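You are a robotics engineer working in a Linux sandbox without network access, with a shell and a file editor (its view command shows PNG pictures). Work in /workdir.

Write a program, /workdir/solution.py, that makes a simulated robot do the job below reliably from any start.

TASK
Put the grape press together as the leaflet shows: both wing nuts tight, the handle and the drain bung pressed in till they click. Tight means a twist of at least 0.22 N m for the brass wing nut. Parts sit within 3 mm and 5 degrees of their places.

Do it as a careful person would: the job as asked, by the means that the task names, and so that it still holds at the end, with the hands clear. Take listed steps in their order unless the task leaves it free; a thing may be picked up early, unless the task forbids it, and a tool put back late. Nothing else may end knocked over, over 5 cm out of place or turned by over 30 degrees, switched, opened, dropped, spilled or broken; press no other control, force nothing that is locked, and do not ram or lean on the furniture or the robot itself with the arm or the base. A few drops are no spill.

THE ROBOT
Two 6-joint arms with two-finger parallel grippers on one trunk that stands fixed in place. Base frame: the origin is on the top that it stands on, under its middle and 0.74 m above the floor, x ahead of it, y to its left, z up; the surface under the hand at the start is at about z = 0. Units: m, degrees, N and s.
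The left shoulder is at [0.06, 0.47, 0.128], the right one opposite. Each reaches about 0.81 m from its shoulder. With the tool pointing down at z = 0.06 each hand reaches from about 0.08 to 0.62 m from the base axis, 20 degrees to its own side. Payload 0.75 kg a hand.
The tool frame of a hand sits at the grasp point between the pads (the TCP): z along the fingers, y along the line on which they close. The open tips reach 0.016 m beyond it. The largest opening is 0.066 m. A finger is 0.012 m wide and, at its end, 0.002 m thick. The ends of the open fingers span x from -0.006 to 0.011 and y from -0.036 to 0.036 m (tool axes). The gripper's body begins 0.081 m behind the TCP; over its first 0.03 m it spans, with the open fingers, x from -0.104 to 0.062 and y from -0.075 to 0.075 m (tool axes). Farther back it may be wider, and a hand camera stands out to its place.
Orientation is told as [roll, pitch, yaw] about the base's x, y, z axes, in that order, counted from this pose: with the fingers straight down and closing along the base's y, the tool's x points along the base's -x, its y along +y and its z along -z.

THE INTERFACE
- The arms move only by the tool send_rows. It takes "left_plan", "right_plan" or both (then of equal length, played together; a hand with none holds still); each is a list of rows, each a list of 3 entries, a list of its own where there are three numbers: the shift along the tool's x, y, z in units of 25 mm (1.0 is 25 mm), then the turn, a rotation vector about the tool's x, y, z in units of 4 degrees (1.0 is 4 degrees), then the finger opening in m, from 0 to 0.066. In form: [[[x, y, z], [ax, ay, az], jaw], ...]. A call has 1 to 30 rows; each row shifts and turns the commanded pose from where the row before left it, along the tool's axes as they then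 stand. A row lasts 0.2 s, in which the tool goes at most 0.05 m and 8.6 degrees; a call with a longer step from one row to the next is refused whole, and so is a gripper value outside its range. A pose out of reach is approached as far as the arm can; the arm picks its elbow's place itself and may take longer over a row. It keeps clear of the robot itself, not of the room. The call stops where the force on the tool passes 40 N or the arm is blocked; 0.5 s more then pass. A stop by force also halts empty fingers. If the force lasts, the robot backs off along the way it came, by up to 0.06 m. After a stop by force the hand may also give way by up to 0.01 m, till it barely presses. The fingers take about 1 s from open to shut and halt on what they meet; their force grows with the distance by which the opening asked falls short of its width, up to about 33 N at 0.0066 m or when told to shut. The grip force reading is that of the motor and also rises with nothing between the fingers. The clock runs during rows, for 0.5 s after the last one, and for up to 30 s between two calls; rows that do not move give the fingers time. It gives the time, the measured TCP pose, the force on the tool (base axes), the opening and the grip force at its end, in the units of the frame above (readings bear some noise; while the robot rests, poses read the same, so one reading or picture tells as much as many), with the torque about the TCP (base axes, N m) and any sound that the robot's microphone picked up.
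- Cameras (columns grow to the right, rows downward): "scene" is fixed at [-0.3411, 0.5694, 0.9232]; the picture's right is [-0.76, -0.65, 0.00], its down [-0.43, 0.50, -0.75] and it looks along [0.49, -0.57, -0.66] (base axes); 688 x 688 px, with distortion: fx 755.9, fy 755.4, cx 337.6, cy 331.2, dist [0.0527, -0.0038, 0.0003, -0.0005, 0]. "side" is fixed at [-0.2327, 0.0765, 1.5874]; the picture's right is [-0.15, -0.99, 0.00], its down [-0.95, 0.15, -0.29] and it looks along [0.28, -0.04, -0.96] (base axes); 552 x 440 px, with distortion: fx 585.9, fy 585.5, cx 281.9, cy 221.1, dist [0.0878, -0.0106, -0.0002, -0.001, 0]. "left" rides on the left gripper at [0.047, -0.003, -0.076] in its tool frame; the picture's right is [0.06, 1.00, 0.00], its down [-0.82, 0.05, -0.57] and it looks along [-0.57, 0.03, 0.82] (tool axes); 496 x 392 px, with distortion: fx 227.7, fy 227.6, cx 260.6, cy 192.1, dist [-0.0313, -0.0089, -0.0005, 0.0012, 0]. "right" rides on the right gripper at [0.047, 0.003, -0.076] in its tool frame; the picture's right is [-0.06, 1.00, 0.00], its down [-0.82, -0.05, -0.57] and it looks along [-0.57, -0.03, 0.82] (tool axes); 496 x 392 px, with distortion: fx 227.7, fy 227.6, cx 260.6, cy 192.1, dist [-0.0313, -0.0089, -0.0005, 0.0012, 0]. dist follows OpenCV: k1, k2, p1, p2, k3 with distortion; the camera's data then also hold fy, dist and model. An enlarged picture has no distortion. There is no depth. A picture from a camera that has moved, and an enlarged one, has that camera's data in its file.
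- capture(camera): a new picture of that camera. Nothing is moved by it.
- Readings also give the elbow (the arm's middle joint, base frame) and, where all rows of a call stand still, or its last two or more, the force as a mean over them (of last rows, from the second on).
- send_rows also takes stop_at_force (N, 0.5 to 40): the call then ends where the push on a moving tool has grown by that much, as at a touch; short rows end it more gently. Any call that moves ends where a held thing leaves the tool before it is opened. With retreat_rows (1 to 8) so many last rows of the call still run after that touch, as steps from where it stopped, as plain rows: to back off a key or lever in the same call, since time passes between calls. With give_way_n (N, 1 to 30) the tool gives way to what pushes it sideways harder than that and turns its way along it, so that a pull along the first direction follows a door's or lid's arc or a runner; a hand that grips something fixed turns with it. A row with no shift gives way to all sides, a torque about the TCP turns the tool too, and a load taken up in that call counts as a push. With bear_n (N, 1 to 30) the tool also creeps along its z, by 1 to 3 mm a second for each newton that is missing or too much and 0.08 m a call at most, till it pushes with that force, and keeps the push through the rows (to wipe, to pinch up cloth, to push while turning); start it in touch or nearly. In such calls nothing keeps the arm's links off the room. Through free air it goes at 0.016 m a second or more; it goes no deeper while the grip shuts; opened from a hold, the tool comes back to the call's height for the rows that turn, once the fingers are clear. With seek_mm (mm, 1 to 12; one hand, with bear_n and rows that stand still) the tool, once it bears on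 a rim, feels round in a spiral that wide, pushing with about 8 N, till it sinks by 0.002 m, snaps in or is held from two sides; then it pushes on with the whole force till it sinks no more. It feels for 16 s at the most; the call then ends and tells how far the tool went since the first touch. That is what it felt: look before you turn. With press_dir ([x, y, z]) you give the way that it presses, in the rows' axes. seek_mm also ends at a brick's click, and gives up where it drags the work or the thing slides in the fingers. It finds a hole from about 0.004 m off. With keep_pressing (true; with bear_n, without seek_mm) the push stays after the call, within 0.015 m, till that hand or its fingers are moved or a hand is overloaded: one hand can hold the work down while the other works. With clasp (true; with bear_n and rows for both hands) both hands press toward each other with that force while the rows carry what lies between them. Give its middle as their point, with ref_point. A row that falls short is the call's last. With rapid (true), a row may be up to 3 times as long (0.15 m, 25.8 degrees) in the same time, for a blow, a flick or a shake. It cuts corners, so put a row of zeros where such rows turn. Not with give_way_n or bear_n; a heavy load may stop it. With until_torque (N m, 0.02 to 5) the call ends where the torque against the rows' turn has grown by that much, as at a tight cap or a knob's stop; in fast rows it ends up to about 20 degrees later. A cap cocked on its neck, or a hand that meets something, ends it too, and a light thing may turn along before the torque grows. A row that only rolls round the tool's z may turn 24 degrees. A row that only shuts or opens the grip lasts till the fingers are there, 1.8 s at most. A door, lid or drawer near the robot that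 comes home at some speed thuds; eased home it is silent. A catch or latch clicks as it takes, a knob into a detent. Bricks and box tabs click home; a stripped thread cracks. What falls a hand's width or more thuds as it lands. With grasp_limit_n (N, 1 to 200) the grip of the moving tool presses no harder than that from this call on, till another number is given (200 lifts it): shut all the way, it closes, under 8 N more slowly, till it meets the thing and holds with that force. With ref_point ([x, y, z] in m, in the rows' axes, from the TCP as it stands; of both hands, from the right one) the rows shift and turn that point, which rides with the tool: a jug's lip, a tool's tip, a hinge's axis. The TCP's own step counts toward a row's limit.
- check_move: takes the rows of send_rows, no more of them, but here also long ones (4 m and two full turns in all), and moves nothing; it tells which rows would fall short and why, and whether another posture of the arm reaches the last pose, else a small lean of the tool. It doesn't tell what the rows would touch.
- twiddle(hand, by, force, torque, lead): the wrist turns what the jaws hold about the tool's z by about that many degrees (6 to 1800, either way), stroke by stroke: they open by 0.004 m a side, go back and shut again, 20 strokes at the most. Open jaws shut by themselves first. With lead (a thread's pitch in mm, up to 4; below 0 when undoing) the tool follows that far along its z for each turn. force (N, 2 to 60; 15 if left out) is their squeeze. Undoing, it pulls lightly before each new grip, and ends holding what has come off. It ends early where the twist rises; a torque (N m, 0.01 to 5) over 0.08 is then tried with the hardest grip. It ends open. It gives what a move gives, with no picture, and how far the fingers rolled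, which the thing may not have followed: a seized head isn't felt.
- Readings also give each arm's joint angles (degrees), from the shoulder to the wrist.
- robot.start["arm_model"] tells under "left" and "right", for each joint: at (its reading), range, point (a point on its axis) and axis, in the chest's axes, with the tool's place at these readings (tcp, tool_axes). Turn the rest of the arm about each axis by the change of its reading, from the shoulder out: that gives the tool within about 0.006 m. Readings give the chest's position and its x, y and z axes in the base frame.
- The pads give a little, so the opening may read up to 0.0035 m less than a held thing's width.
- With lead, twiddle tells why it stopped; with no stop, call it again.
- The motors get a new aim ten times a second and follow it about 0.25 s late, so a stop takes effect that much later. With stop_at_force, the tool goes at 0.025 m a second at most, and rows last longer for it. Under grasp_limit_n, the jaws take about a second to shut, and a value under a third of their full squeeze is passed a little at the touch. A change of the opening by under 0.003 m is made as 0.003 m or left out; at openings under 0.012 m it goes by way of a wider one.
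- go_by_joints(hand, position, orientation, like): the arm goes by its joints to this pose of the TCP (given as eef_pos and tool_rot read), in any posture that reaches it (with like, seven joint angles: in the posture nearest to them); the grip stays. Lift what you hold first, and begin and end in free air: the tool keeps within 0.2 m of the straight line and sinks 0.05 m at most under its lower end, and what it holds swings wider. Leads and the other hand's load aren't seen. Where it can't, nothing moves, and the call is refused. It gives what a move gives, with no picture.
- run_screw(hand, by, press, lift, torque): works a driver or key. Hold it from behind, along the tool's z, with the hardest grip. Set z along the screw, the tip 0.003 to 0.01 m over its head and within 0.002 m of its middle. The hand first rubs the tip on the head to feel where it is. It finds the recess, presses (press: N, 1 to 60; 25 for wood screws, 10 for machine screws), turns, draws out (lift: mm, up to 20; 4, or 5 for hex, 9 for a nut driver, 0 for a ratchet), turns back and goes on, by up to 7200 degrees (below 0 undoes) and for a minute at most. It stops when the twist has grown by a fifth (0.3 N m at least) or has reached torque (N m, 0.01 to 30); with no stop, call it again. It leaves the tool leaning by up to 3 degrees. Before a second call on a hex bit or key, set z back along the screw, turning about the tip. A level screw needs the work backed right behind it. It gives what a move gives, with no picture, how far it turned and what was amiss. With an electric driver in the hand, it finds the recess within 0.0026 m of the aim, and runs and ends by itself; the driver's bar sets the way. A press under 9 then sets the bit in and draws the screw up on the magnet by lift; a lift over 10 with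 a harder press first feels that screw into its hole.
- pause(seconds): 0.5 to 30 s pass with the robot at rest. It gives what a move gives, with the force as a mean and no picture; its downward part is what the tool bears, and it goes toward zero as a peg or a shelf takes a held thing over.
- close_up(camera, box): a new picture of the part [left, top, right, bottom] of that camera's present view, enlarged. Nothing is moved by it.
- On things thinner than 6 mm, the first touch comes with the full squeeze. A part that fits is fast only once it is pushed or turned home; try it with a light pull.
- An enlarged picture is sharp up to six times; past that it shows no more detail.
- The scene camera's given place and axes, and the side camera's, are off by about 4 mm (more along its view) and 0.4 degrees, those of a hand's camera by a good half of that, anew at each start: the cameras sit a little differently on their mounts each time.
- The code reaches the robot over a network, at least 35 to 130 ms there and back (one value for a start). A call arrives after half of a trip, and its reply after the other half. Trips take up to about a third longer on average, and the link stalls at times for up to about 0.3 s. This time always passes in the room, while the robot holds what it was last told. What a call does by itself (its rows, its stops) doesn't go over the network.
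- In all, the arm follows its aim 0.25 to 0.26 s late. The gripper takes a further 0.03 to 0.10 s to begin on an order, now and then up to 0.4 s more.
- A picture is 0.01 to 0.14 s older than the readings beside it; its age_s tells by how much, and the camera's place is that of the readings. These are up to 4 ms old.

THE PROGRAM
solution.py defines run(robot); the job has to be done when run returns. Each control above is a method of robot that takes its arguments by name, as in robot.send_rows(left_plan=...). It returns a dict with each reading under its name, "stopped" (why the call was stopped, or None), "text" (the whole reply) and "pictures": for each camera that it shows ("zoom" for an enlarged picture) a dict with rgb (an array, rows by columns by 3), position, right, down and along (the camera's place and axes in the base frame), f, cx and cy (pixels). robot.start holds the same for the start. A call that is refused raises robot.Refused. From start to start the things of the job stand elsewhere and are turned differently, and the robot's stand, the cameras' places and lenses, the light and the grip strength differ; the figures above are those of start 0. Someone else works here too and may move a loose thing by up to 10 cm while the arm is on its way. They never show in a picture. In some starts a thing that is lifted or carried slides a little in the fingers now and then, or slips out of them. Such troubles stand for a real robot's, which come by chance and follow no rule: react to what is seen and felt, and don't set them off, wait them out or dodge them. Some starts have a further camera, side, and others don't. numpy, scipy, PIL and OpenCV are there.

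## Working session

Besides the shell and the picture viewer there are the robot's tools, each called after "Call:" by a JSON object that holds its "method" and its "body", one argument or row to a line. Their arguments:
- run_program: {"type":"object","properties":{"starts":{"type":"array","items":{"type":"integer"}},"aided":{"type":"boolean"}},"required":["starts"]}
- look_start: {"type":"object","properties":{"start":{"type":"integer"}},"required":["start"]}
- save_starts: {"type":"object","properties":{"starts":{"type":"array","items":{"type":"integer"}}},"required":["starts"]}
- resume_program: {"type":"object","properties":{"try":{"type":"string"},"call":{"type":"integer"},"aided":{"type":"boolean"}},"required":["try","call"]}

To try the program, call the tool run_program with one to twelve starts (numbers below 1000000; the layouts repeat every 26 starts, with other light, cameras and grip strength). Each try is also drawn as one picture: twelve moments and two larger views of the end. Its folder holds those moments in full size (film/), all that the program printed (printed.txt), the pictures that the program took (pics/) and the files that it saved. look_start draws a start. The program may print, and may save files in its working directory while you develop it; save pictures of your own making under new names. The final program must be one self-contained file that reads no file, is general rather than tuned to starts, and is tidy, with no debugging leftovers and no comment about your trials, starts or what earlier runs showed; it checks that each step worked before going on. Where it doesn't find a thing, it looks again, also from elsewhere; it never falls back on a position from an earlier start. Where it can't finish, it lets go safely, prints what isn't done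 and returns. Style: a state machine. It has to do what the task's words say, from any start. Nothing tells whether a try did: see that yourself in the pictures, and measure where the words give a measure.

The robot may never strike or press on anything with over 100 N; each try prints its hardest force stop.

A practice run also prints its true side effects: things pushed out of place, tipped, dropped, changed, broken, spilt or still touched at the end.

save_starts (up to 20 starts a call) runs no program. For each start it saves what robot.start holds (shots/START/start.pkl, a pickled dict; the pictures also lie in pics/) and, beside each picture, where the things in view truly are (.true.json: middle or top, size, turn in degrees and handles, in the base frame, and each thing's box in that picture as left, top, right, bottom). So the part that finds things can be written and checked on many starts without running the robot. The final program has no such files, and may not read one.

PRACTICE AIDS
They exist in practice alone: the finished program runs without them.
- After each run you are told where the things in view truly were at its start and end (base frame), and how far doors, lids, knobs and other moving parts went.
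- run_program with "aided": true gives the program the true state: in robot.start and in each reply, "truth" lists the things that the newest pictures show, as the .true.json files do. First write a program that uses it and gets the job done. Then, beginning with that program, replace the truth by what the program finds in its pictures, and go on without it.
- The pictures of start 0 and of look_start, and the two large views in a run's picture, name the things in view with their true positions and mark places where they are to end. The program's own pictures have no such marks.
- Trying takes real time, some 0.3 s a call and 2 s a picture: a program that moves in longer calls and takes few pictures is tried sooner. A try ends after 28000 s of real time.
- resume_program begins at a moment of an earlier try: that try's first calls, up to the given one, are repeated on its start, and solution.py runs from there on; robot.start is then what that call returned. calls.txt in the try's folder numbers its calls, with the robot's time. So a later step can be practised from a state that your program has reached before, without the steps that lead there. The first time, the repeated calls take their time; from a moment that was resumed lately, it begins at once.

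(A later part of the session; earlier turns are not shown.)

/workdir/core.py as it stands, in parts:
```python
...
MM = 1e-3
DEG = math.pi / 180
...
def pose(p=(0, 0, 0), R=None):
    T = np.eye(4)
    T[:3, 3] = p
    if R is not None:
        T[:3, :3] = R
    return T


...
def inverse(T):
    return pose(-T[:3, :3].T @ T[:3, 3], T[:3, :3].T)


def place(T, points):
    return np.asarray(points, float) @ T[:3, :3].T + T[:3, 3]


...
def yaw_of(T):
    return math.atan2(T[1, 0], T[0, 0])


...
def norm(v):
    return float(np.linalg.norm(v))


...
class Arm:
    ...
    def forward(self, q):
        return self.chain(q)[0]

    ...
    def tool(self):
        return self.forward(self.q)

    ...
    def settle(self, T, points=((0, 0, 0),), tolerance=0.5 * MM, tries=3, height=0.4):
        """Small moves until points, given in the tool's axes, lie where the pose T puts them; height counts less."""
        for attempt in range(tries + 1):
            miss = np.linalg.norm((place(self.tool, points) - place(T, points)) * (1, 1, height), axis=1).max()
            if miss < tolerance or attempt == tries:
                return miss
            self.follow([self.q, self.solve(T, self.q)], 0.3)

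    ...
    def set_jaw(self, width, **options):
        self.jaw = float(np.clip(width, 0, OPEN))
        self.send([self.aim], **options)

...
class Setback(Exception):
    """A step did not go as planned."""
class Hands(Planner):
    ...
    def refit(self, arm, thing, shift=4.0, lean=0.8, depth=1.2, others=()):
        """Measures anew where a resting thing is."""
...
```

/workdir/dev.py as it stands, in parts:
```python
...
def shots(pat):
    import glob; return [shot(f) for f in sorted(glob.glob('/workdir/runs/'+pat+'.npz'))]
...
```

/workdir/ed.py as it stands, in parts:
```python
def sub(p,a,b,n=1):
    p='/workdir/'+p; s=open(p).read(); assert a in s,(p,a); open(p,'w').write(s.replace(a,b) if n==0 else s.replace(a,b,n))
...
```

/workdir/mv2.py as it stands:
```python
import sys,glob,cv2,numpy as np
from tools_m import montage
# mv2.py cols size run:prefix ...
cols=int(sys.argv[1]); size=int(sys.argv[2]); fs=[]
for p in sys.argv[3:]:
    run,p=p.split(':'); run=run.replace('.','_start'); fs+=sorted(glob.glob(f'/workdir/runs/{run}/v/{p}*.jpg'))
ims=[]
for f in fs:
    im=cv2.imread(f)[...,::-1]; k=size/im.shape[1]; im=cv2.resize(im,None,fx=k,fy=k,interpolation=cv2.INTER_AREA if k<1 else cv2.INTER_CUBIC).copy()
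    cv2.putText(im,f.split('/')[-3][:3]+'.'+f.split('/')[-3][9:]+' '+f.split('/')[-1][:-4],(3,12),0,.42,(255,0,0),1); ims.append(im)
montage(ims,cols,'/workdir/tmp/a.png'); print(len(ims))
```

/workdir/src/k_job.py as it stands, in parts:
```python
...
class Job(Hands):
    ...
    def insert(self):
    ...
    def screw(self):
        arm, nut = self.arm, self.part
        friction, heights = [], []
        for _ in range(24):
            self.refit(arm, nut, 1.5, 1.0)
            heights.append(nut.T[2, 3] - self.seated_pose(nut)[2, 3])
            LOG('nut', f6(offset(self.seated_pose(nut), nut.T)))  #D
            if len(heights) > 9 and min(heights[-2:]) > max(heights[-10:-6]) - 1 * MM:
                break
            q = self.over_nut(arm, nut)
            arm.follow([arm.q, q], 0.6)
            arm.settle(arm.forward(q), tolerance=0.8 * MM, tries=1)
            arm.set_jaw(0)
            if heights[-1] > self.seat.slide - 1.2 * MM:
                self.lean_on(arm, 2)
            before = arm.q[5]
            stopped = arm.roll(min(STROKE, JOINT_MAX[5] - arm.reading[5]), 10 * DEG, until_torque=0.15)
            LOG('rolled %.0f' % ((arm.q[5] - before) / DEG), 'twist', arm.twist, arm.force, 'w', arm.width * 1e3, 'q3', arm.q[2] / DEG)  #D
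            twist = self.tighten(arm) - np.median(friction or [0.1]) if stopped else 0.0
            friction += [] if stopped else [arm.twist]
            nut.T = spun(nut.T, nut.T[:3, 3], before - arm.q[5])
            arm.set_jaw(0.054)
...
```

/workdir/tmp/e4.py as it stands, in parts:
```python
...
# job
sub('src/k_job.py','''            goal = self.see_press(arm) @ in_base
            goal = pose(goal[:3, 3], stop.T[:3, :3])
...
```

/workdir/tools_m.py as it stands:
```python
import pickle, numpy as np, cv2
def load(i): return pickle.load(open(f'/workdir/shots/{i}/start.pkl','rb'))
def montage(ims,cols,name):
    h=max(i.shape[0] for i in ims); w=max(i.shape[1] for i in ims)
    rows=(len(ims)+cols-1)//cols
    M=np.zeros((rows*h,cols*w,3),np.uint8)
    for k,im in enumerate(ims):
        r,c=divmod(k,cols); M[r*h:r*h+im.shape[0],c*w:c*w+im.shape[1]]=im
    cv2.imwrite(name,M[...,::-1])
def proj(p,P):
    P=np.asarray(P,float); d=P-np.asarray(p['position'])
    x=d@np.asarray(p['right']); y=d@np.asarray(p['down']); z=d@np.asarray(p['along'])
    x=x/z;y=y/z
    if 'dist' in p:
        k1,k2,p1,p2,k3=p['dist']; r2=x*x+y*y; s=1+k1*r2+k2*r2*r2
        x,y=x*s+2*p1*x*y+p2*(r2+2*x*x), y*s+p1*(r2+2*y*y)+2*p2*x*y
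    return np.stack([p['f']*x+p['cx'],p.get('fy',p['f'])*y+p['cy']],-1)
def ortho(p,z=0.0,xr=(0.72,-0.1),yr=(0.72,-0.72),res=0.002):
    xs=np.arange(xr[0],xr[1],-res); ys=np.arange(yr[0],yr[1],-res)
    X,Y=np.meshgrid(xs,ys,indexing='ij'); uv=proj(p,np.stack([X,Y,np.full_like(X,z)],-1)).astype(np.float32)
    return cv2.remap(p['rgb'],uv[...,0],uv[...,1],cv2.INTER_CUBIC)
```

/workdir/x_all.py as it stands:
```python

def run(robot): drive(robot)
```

Call:
{"method": "run_program", "body": {
  "starts": [4,5]
}}

```text
start 4: the program ran to its end; ended at 571 s after 289 calls; force stops 0; side effects: none; picture: runs/047_start4/film.png
truly, at the start (base frame, m): oak stave middle [0.191, 0.203, 0.066], turned -94.0 degrees; oak stave middle [0.243, 0.199, 0.066], turned -94.0 degrees; oak stave middle [0.187, 0.157, 0.066], turned -94.0 degrees; oak stave middle [0.239, 0.153, 0.066], turned -94.0 degrees; oak stave middle [0.184, 0.111, 0.066], turned -94.0 degrees; oak stave middle [0.236, 0.107, 0.066], turned -94.0 degrees; oak stave middle [0.206, -0.203, 0.066], turned -92.0 degrees; oak stave middle [0.258, -0.205, 0.066], turned -92.0 degrees; oak stave middle [0.205, -0.249, 0.066], turned -92.0 degrees; oak stave middle [0.257, -0.251, 0.066], turned -92.0 degrees; oak stave middle [0.203, -0.295, 0.066], turned -92.0 degrees; oak stave middle [0.255, -0.297, 0.066], turned -92.0 degrees; black eared hoop middle [0.411, 0.115, 0.008], turned -82.0 degrees; tinned top hoop middle [0.398, -0.189, 0.01], turned -97.0 degrees; press follower middle [0.315, -0.401, 0.042], turned -87.0 degrees; red press beam middle [0.39, 0.488, 0.044], turned -154.0 degrees
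truly, at the end (base frame, m): oak stave middle [0.191, 0.203, 0.066], turned -94.0 degrees; oak stave middle [0.243, 0.199, 0.066], turned -94.0 degrees; oak stave middle [0.187, 0.157, 0.066], turned -94.0 degrees; oak stave middle [0.239, 0.153, 0.066], turned -94.0 degrees; oak stave middle [0.184, 0.111, 0.066], turned -94.0 degrees; oak stave middle [0.236, 0.107, 0.066], turned -94.0 degrees; oak stave middle [0.206, -0.203, 0.066], turned -92.0 degrees; oak stave middle [0.258, -0.205, 0.066], turned -92.0 degrees; oak stave middle [0.205, -0.249, 0.066], turned -92.0 degrees; oak stave middle [0.257, -0.251, 0.066], turned -92.0 degrees; oak stave middle [0.203, -0.295, 0.066], turned -92.0 degrees; oak stave middle [0.255, -0.297, 0.066], turned -92.0 degrees; black eared hoop middle [0.411, 0.115, 0.008], turned -82.0 degrees; tinned top hoop middle [0.398, -0.189, 0.01], turned -97.0 degrees; press follower middle [0.315, -0.401, 0.042], turned -87.0 degrees; red press beam middle [0.295, 0.0, 0.163], turned 90.0 degrees
END 3 t 571

start 5: the program ran to its end; ended at 589 s after 291 calls; force stops 0; side effects: none; picture: runs/047_start5/film.png
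truly, at the start (base frame, m): oak stave middle [0.153, 0.087, 0.066], turned -77.0 degrees; oak stave middle [0.203, 0.098, 0.066], turned -77.0 degrees; oak stave middle [0.163, 0.042, 0.066], turned -77.0 degrees; oak stave middle [0.213, 0.053, 0.066], turned -77.0 degrees; oak stave middle [0.173, -0.003, 0.066], turned -77.0 degrees; oak stave middle [0.223, 0.008, 0.066], turned -77.0 degrees; oak stave middle [0.113, -0.206, 0.066], turned -76.0 degrees; oak stave middle [0.163, -0.194, 0.066], turned -76.0 degrees; oak stave middle [0.124, -0.251, 0.066], turned -76.0 degrees; oak stave middle [0.174, -0.238, 0.066], turned -76.0 degrees; oak stave middle [0.134, -0.295, 0.066], turned -76.0 degrees; oak stave middle [0.185, -0.283, 0.066], turned -76.0 degrees; black eared hoop middle [0.416, 0.011, 0.008], turned -96.0 degrees; tinned top hoop middle [0.367, -0.323, 0.01], turned -56.0 degrees; press follower middle [0.461, -0.523, 0.042], turned 69.0 degrees; red press beam middle [0.336, 0.325, 0.056], turned -22.0 degrees
truly, at the end (base frame, m): oak stave middle [0.153, 0.087, 0.066], turned -77.0 degrees; oak stave middle [0.203, 0.098, 0.066], turned -77.0 degrees; oak stave middle [0.163, 0.042, 0.066], turned -77.0 degrees; oak stave middle [0.213, 0.053, 0.066], turned -77.0 degrees; oak stave middle [0.173, -0.003, 0.066], turned -77.0 degrees; oak stave middle [0.223, 0.008, 0.066], turned -77.0 degrees; oak stave middle [0.113, -0.206, 0.066], turned -76.0 degrees; oak stave middle [0.163, -0.194, 0.066], turned -76.0 degrees; oak stave middle [0.124, -0.251, 0.066], turned -76.0 degrees; oak stave middle [0.174, -0.238, 0.066], turned -76.0 degrees; oak stave middle [0.134, -0.295, 0.066], turned -76.0 degrees; oak stave middle [0.185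, -0.283, 0.066], turned -76.0 degrees; black eared hoop middle [0.416, 0.011, 0.008], turned -96.0 degrees; tinned top hoop middle [0.367, -0.323, 0.01], turned -56.0 degrees; press follower middle [0.461, -0.523, 0.042], turned 69.0 degrees; red press beam middle [0.296, -0.1, 0.163], turned -90.0 degrees
END 3 t 589
```

```bash
cd /workdir; for r in 4 5; do ./lg 047_start$r 135 | grep -v " find \| found " | awk '/== /{p=1} p' | grep -v " refit wing nut" | cut -c1-135; echo; done
```

```text
68 147 == beam left grip 12 4.17 [ 0.39  0.49 -0.  ] [0.3  0.   0.12]
70 160 refit beam [-0.9 1.1 0.0|0.4 -0.3 0.2] 0.66 566
72 164 at [0.1 0.1 0.8|0.0 -0.0 0.0] q [ -17.08   21.67  100.88   33.94   95.96 -142.83]
73 165 shut [-0.0 0.1 0.9|0.0 -0.1 0.0] 9.70 32.80
77 176 hold beam [-1.3 0.5 0.4|0.0 0.5 0.5] 0.67 667 w 9.70
79 180 base [0.1 -0.6 0.3|0.0 0.0 -0.0] 0.27 65
82 187 over [1.2 -1.9 32.1|-0.1 -0.2 -0.1]
83 190 gate [3.7 -2.5 -0.0|-0.2 -1.1 -0.1]
84 190 hold beam [1.7 -0.0 -2.5|0.1 1.9 0.0] 0.68 665 w 9.70
85 197 sway [-1.3 0.8 -12.9|1.2 0.7 -0.1]
86 197 hold beam [-1.0 -0.5 1.8|0.4 -1.3 -0.1] 0.65 665 w 9.70
87 200 down [1.4 -1.2 -1.0|-0.3 -0.4 -0.1]
91 204 refit beam [1.1 -0.9 -1.4|-0.2 0.2 0.0] 0.66 541
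91 204 seated [1.1 -0.9 -1.4|-0.2 0.2 0.0] high -1.00 False
91 204 share [('l', 0, 99)]
91 204 == relay wing nut right grip 0 0.13 [ 0.09 -0.16 -0.  ] [0.13 0.   0.  ]
96 218 at [-1.5 -1.6 -1.2|-0.2 0.1 0.0] q [ 85.2    6.02 125.62   0.44  48.27  55.85]
99 222 shut [-0.6 0.1 -0.2|0.0 0.1 0.0] 39.40 32.80
101 224 hold wing nut [0.5 0.2 0.1|0.4 -0.3 -0.1] 0.77 508 w 39.40
103 227 hold wing nut [-0.0 0.0 -0.1|-0.0 -0.0 0.0] 0.78 509 w 39.40
105 231 down 6.81
108 235 share [('l', 0, np.float64(0.5))]
108 235 == left wing nut left grip 0 0.51 [0.13 0.   0.  ] [0.3  0.09 0.18]
113 250 at [1.1 0.6 -0.5|0.0 0.1 -0.0] q [-81.34  31.34  85.12   0.46  63.6  -81.58]
117 256 shut [0.4 0.5 -0.4|-0.0 -0.2 0.0] 39.50 33.00
120 261 hold wing nut [0.7 0.1 0.3|0.2 -0.5 -0.0] 0.72 527 w 39.50
122 263 base [1.2 -0.1 -1.4|0.1 -0.1 0.1] 0.58 388
123 264 over [0.4 -0.1 8.6|0.0 0.0 0.0]
124 266 gate [0.3 0.1 2.0|-0.8 -0.5 0.2]
125 266 hold wing nut [0.0 -0.0 -0.1|0.1 -0.1 0.0] 0.75 524 w 39.50
126 273 sway [0.1 -0.2 1.9|-0.1 -0.3 -0.1]
127 273 hold wing nut [0.1 -0.0 -0.0|0.1 0.6 0.0] 0.76 511 w 39.50
130 276 hold wing nut [0.0 0.0 0.1|-0.1 0.1 0.0] 0.73 512 w 39.50
132 278 base [1.1 -0.1 -1.4|0.1 -0.1 0.1] 0.60 364
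136 284 over [-0.1 0.4 8.5|0.0 0.1 -0.1]
137 286 gate [0.5 0.4 1.9|-0.6 -0.6 -0.0]
138 286 hold wing nut [0.2 -0.0 -0.1|0.0 0.5 -0.0] 0.76 513 w 39.50
139 293 sway [-1.3 -0.1 -3.3|0.5 0.4 -0.1]
140 293 hold wing nut [0.7 -0.1 -0.2|0.2 2.6 0.0] 0.73 519 w 39.50
141 295 more [-1.8 0.2 -4.2|-0.2 0.0 -0.1]
147 305 nut [-0.7 0.3 6.9|-0.3 -0.7 -0.0]
152 316 rolled 179 twist 0.06 [ 2.1 -5.3  8.6] w 39.50 q3 72.62
155 320 nut [-0.6 0.7 6.2|-0.1 -0.5 -0.0]
159 328 rolled 179 twist 0.06 [ 3.7 -7.6  7.1] w 39.50 q3 72.76
162 332 nut [-0.6 0.2 5.6|-0.2 -0.5 -0.0]
166 341 rolled 180 twist 0.07 [ 0.3 -1.3  0.5] w 39.50 q3 72.76
169 344 nut [-0.6 0.2 4.9|-0.2 -0.5 -0.0]
172 352 rolled 180 twist 0.05 [ 4.2 -8.3  2.2] w 39.50 q3 72.93
175 355 nut [-0.7 0.4 4.5|-0.2 -0.7 -0.0]
178 363 rolled 180 twist 0.06 [ 0.8 -3.3 -0.7] w 39.50 q3 73.09
181 366 nut [-0.6 0.3 3.7|-0.3 -0.6 -0.0]
185 374 rolled 180 twist 0.07 [ 4.3 -6.4  1.8] w 39.50 q3 73.18
188 378 nut [-0.7 0.4 3.1|-0.2 -0.6 -0.0]
191 386 rolled 180 twist 0.04 [-3.6  3.  -1.4] w 39.50 q3 73.23
194 389 nut [-0.4 0.4 2.4|-0.2 -0.5 -0.0]
197 397 rolled 179 twist 0.07 [ 2.6 -7.   1.9] w 39.50 q3 73.48
200 400 nut [-0.2 0.6 1.7|-0.2 -0.7 -0.0]
203 407 rolled 180 twist 0.07 [  5.6 -13.2   8.6] w 39.50 q3 73.59
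206 411 nut [-0.5 0.5 1.3|-0.2 -0.5 -0.0]
209 418 rolled 180 twist 0.08 [ 2.4 -4.5 -1.1] w 39.50 q3 73.80
212 421 nut [-0.6 0.5 0.4|-0.1 -0.6 -0.0]
215 429 !! send_rows stopped in row 18 (left hand): the torque grew by the amount asked; cmd=meas [] [74.0, 87.4] 
216 430 rolled 178 twist 0.09 [ 2.3 -5.9  1.1] w 39.50 q3 73.76
218 432 twists [0.41 0.49] 39.50
220 432 tight 0.43 [0.2 -1.1 0.0|0.6 0.5 0.0]
221 434 share [('r', 0, 99)]
221 434 == relay bung right grip 6 3.95 [ 0.09 -0.33  0.01] [ 0.09 -0.19  0.01]
226 456 refit bung [1.1 3.2 0.9|0.2 -0.0 2.5] 0.82 291
228 460 at [-0.5 0.3 0.7|0.0 -0.0 -0.1] q [ 73.91  -1.63 143.79   2.27  67.6    2.84]
229 461 shut [-0.2 0.1 0.7|0.0 0.0 -0.2] 16.60 32.60
231 463 hold bung [0.5 0.3 -0.1|0.0 0.2 -0.3] 0.82 214 w 16.60
233 470 hold bung [-0.1 -0.0 0.0|0.1 -0.7 0.2] 0.72 238 w 16.60
235 474 down 5.33
238 479 share [('r', 0, np.float64(0.9))]
238 479 == bung right grip 1 0.89 [ 0.09 -0.19  0.01] [ 0.19 -0.    0.01]
240 487 refit bung [-3.6 4.9 1.1|-0.2 0.3 -0.0] 0.79 374
242 491 at [-0.0 -0.8 0.6|-0.1 -0.3 -0.1] q [  69.2    34.48   96.81   19.04   97.89 -161.57]
245 495 shut [0.5 -0.2 -0.1|-0.1 -0.1 -0.2] 16.60 33.50
248 501 hold bung [-0.1 0.3 0.0|0.2 -0.2 -0.3] 0.79 332 w 16.60
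250 503 base [0.4 1.9 0.7|-0.1 -0.0 -0.2] 0.80 133
252 507 over [-0.2 0.3 4.6|-0.2 0.1 0.1]
253 509 touch [0.9 3.4 2.0|1.0 -0.5 0.6]
259 518 over [0.1 0.4 4.7|0.2 0.0 -0.2]
260 520 touch [1.4 0.7 -4.1|0.5 -0.1 0.4]
262 520 snap plug right [ 0.18 -0.01  0.05] w 16.60
267 526 refit bung [-1.4 -0.4 0.3|-1.4 1.6 1.4] 0.70 391
267 526 seated [-0.3 1.7 8.1|-1.0 1.7 -0.0] high 8.37 False
267 526 press left 3 0.00 [-74.51  30.4   78.43   0.    71.17 148.27]
273 544 refit bung [0.2 -2.1 -2.1|0.5 -0.2 0.9] 0.74 373
278 552 6 [ 0.83  0.38 -2.11] [0.3 0.4 9.5]
279 553 9 [ 1.99  1.1  -3.3 ] [ 0.7  0.7 13. ]
280 554 12 [ 1.58  1.32 -3.82] [ 1.2 -3.9 18. ]
281 555 15 [ 1.58  1.4  -3.82] [ 0.3  3.3 19.2]
282 556 18 [ 1.83  1.19 -5.63] [-0.7  6.4 21.3]
283 557 !! send_rows None ['heard: snap'] [78.4, 87.5] 
283 557 21 [ 1.84  1.41 -7.54] [ 1.4 -0.5 26.8]
286 561 refit bung [-0.2 -0.3 -6.7|-2.3 1.9 0.9] 0.71 360
286 561 seated [-0.2 -0.6 -0.8|-2.9 3.4 -0.0] high -0.12 True
289 571 END 3 cpu 50.40

67 137 == relay beam left grip 9 1.43 [0.33 0.33 0.01] [ 0.11 -0.03  0.  ]
69 156 refit beam [0.0 1.5 -0.2|0.4 -0.3 0.0] 0.71 621
70 159 at [0.2 0.5 0.5|0.1 -0.1 0.2] q [ -40.28   -0.81  117.64   20.66   71.01 -116.44]
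71 160 shut [-0.1 0.4 0.4|0.1 -0.0 0.2] 9.70 33.00
73 162 hold beam [0.6 -0.2 -0.7|-0.3 0.9 -0.1] 0.65 669 w 9.70
76 173 hold beam [-1.3 0.2 0.5|-0.0 -1.4 -0.1] 0.74 666 w 9.70
78 177 down 3.96
81 181 share [('r', 0, np.float64(1.2))]
81 181 == beam right grip 9 1.18 [ 0.11 -0.03  0.  ] [ 0.29 -0.1   0.12]
85 195 refit beam [-2.4 -4.0 -1.4|-0.9 1.5 0.4] 0.69 604
87 199 at [-0.6 0.5 0.3|0.0 0.1 0.2] q [  75.84   28.39   78.09   17.11   87.45 -130.13]
88 200 shut [-0.7 0.5 0.4|-0.0 0.2 0.2] 9.70 33.70
92 211 hold beam [1.0 -0.4 0.4|-0.1 1.2 -0.1] 0.62 664 w 9.70
94 212 base [0.3 0.9 -0.7|-0.0 -0.2 0.1] 0.58 477
97 217 over [0.3 0.9 32.9|0.1 0.0 0.2]
98 219 gate [0.3 0.6 -2.4|0.4 -0.1 -0.1]
99 219 hold beam [-0.0 0.0 -0.0|0.0 -0.0 -0.0] 0.62 662 w 9.70
100 221 more [0.4 0.3 -6.9|0.1 -0.0 0.1]
101 223 down [0.7 -0.4 -0.9|-0.0 -0.2 -0.3]
105 228 refit beam [1.6 2.5 -3.6|1.1 -0.8 0.6] 0.61 620
105 228 seated [1.6 2.5 -3.6|1.1 -0.8 0.6] high -1.30 False
105 228 share [('r', 0, np.float64(2.5))]
105 228 == left wing nut right grip 3 2.45 [ 0.35 -0.47 -0.  ] [ 0.29 -0.01  0.18]
109 237 at [-0.8 0.7 1.1|0.0 -0.2 -0.0] q [ -9.39  -0.82 135.6   18.25  42.37 -84.35]
112 241 shut [0.3 -0.3 -0.6|-0.0 0.0 0.1] 39.50 32.70
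115 248 hold wing nut [-0.5 0.0 0.2|-0.0 -0.6 0.2] 0.75 533 w 39.50
117 250 base [-1.0 2.0 -2.6|0.2 -0.2 -0.1] 0.75 408
118 252 over [0.1 -0.5 8.7|-0.2 0.0 -0.1]
119 254 gate [-0.2 -0.7 -1.6|0.3 -0.2 -0.1]
120 254 hold wing nut [-0.0 0.0 0.0|-0.2 0.0 -0.1] 0.71 531 w 39.50
121 256 more [-0.2 -1.1 -4.2|0.1 -0.0 0.1]
127 266 nut [-1.8 0.2 6.6|0.5 -0.3 -0.0]
132 280 rolled 171 twist 0.13 [-2.8 -4.4 -1.2] w 39.30 q3 49.95
135 284 nut [-1.5 0.1 6.0|0.5 -0.3 0.0]
140 295 rolled 180 twist 0.13 [0.3 3.3 0.4] w 39.50 q3 49.71
143 299 nut [-1.7 -0.1 5.5|0.6 -0.3 0.0]
148 312 rolled 180 twist 0.07 [-1.2 -1.3 -2.3] w 38.50 q3 50.52
151 315 nut [-1.7 -0.2 5.3|0.6 -0.4 0.0]
155 326 rolled 179 twist 0.13 [ 5.4 12.1  4. ] w 39.50 q3 50.04
158 329 nut [-1.8 -0.1 4.3|0.7 -0.3 0.0]
161 339 rolled 179 twist 0.12 [-4.6 -7.4 -3.2] w 39.50 q3 50.36
164 342 nut [-1.8 -0.1 3.5|0.7 -0.4 0.0]
168 352 rolled 179 twist 0.11 [ 0.6  0.9 -0.1] w 39.50 q3 50.69
171 356 nut [-1.6 0.1 3.1|0.8 -0.4 0.0]
174 365 rolled 179 twist 0.12 [-2.3 -5.2 -1.7] w 39.50 q3 50.35
177 368 nut [-1.9 -0.1 2.3|0.7 -0.4 0.0]
181 379 rolled 179 twist 0.15 [0.  2.4 0.4] w 39.50 q3 51.06
184 382 nut [-1.8 -0.1 1.4|0.7 -0.3 0.0]
188 394 rolled 179 twist 0.10 [-2.7 -4.9 -6.6] w 37.70 q3 51.53
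191 397 nut [-1.8 -0.1 1.3|0.8 -0.4 0.0]
195 409 rolled 179 twist 0.09 [ 7.3 15.6  4.3] w 39.50 q3 51.43
198 413 nut [-1.7 0.0 0.4|0.8 -0.3 0.0]
202 424 rolled 180 twist 0.06 [ 7.8 13.6  0. ] w 37.70 q3 51.63
205 427 nut [9.6 3.2 2.6|1.9 -1.3 0.0]
209 443 rolled 179 twist 0.12 [ -9.9 -14.5  -0.2] w 16.80 q3 47.67
212 446 nut [1.4 -3.0 4.8|-2.6 -1.2 0.0]
216 459 !! send_rows stopped in row 12 (right hand): the torque grew by the amount asked; cmd=meas [] [88.4, 50.7] 
217 459 rolled 108 twist 0.04 [-11.  -21.6 -16.7] w 38.50 q3 50.93
221 463 twists [0.31 0.37 0.39 0.46] 38.50
223 464 tight 0.34 [-1.9 -0.1 -0.5|0.7 -0.5 0.0]
224 467 share [('r', 0, 99)]
224 467 == relay bung right grip 6 1.51 [ 0.21 -0.55  0.01] [ 0.34 -0.5   0.01]
227 480 refit bung [1.8 2.1 -0.8|-0.0 -0.1 2.6] 0.76 287
229 484 at [0.2 0.0 0.2|-0.1 0.1 -0.1] q [-20.09   0.9  141.23  -8.45  67.12 -10.14]
230 485 shut [0.3 0.3 0.2|0.0 0.0 -0.0] 16.50 32.70
232 487 hold bung [0.8 -0.1 0.1|-0.3 -0.2 0.2] 0.81 223 w 16.50
234 491 hold bung [-0.1 0.0 0.0|0.1 -0.2 0.1] 0.72 225 w 16.50
236 496 down 3.38
239 500 share [('r', 0, np.float64(0.7))]
239 500 == bung right grip 0 0.70 [ 0.34 -0.5   0.01] [ 0.18 -0.1   0.01]
241 506 refit bung [3.5 -0.9 -0.6|-0.3 0.1 -0.0] 0.72 370
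243 509 at [-1.0 -0.7 -0.0|0.0 0.0 -0.0] q [ 26.8   15.51 127.85 -43.09  68.08 144.92]
247 515 shut [0.3 0.2 0.0|-0.0 -0.1 0.0] 16.50 33.50
251 527 hold bung [0.1 -0.0 -0.5|-0.0 0.0 0.5] 0.74 331 w 16.50
253 529 base [0.1 -0.9 -0.2|0.0 0.1 0.1] 0.63 287
255 532 over [0.2 0.3 4.7|-0.0 -0.1 0.0]
256 534 touch [1.1 3.4 0.6|0.8 -0.3 0.0]
260 540 over [0.1 0.4 3.9|-0.1 0.1 0.1]
261 542 touch [0.5 0.9 -4.0|0.3 -0.3 0.3]
263 542 snap plug right [ 0.17 -0.1   0.05] w 16.50
268 548 refit bung [-0.9 -1.3 0.4|-0.5 0.5 -0.7] 0.71 390
268 548 seated [-0.5 -1.3 5.7|0.0 0.2 -0.0] high 5.73 False
268 548 press right 3 0.00 [ 71.52  13.87 105.1    0.    61.03 -17.94]
273 561 refit bung [0.1 0.2 -0.6|-0.2 -0.1 -0.5] 0.70 383
281 572 6 [-0.51 -0.93 -1.55] [-3.7 -9.4  9.4]
282 574 9 [-0.4  -0.89 -2.12] [-3.9 -9.5 11.7]
283 575 12 [-0.62 -0.86 -2.52] [-2.  -4.7 16.6]
284 576 15 [-0.59 -0.78 -3.2 ] [-2.6 -3.6 21.2]
285 577 !! send_rows None ['heard: snap'] [88.4, 104.9] 
285 577 18 [-1.1  -1.59 -6.78] [ 0.5  0.6 23.4]
288 581 refit bung [-0.1 0.0 -6.2|1.8 -1.8 0.4] 0.72 370
288 581 seated [-0.5 -1.1 -1.2|1.7 -1.7 0.0] high -0.84 True
291 589 END 3 cpu 59.62
```

```bash
cd /workdir && grep -E "^(198|205|212) .*refit" runs/047_start5/log.txt; ./py mv2.py 3 440 047.5:0198_refit 047.5:0205_refit 047.5:0212_refit 047.5:0117_base 047.5:0253_base 047.4:0079_base
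```

```text
198 413 refit wing nut [0.1 0.1 -0.9|1.6 -0.6 0.3] 0.68 631
205 427 refit wing nut [-1.7 1.3 0.7|-0.3 0.2 -1.8] 0.22 553 0.21 0.19 0.25 0.67 0.50 0.26 0.24 0.19 0.37
212 446 refit wing nut [0.5 0.5 0.0|-0.3 0.2 -3.3] 0.18 678 0.19 0.48 0.53 0.23 0.25 0.39 0.42 0.20 0.15
6
```

View /workdir/tmp/a.png

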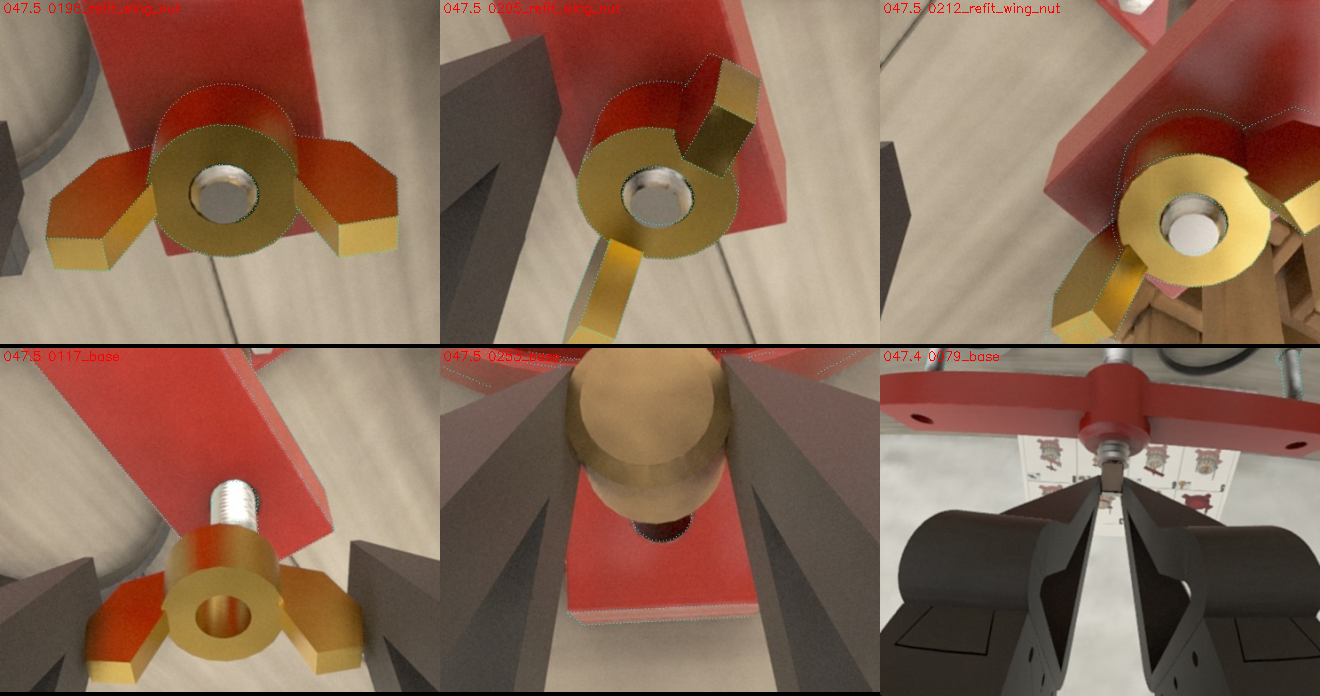

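```bash
cd /workdir && cat > tmp/t4.py <<'EOF'
from dev import *
import json,glob
for n in ('0191','0198','0205','0212','0223'):
    (p,Ts),=shots(f'047_start5/v/{n}_refit*')
    print(n,'tool',p.tool[:3,3]*1e3,'z',p.tool[:3,2],'yaw %.0f'%(yaw_of(p.tool)/DEG),'nut',Ts[0][:3,3]*1e3,'yaw %.0f'%(yaw_of(Ts[0])/DEG),'in tool',place(inverse(p.tool),Ts[0][:3,3])*1e3,'f',p.f,p.centre)
for f in sorted(glob.glob('/workdir/runs/047_start5/pics/*.json')):
    k=int(os.path.basename(f).split('_')[0])
    if 190<k<225: d=json.load(open(f)); print(k,d.get('age_s'),d['position'])
EOF
./py tmp/t4.py; sed -n '199,216p' runs/047_start5/calls.txt | cut -c1-200
```

```text
0191 tool [288.47  -7.7  193.77] z [ 0.03  0.06 -1.  ] yaw -101 nut [288.67  -6.52 176.09] yaw -8 in tool [-0.11  0.33 17.72] f [877.7 877.7] [258.5 295.3]
0198 tool [287.3   -7.18 196.95] z [ 0.03  0.07 -1.  ] yaw -98 nut [288.77  -6.42 175.15] yaw 173 in tool [ 0.55 -0.83 21.84] f [894.5 894.5] [272.7 325.1]
0205 tool [284.13  -9.7  194.22] z [ 0.02  0.05 -1.  ] yaw -98 nut [300.04  -3.28 177.37] yaw 48 in tool [ -7.71 -14.63  17.45] f [941.4 941.4] [392.6 238.2]
0212 tool [297.4   -4.17 200.35] z [ 0.03  0.07 -1.  ] yaw -43 nut [291.89  -9.4  179.54] yaw -97 in tool [-0.09  9.08 20.2 ] f [912.1 912.1] [283.3 352. ]
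0223 tool [286.39 -11.22 201.55] z [ 0.02  0.05 -1.  ] yaw -122 nut [288.6   -6.51 174.27] yaw 146 in tool [-3.59  0.45 27.54] f [943.7 943.7] [309.3 300.8]
194 0.1 [0.2772, -0.0573, 0.2717]
202 0.123 [0.2776, -0.0577, 0.2733]
209 0.11 [0.2792, -0.0582, 0.2711]
216 0.124 [0.2798, -0.0587, 0.2726]
224 0.099 [0.282, -0.0586, 0.2652]
199 414.4 s send_rows
200 415.8 s send_rows
201 417.5 s send_rows
202 423.6 s send_rows
203 424.6 s send_rows
204 427.0 s send_rows
205 427.1 s close_up
206 433.8 s send_rows
207 437.0 s send_rows
208 438.4 s send_rows
209 442.6 s send_rows
210 443.8 s send_rows
211 446.4 s send_rows
212 446.4 s close_up
213 450.7 s send_rows
214 452.1 s send_rows
215 453.8 s send_rows
216 458.6 s send_rows
```

```bash
cd /workdir && cat > tmp/e6.py <<'EOF'
import sys; sys.path.insert(0,'/workdir')
from ed import *
sub('src/k_job.py','0.054','OPEN',0)
sub('src/k_job.py','''            self.refit(arm, nut, 1.5, 1.0)
            heights.append''','''            known = nut.T
            self.refit(arm, nut, 1.5, 1.0)
            if heights and norm((nut.T - known)[:2, 3]) > 4 * MM:
                nut.T = pose(known[:3, 3], nut.T[:3, :3])
                raise Setback("the hand has been pushed off the wing nut")
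            heights.append''')
sub('src/k_job.py','''            arm.settle(arm.forward(q), tolerance=0.8 * MM, tries=1)
            arm.set_jaw(0)
''','''            arm.settle(arm.forward(q), tolerance=0.9 * MM, tries=2)
            arm.set_jaw(0)
            if arm.width < 0.034:
                raise Setback("the fingers missed the wings")
''')
EOF
python3 tmp/e6.py && python3 build.py x_all.py
```

```text
(no output)
```

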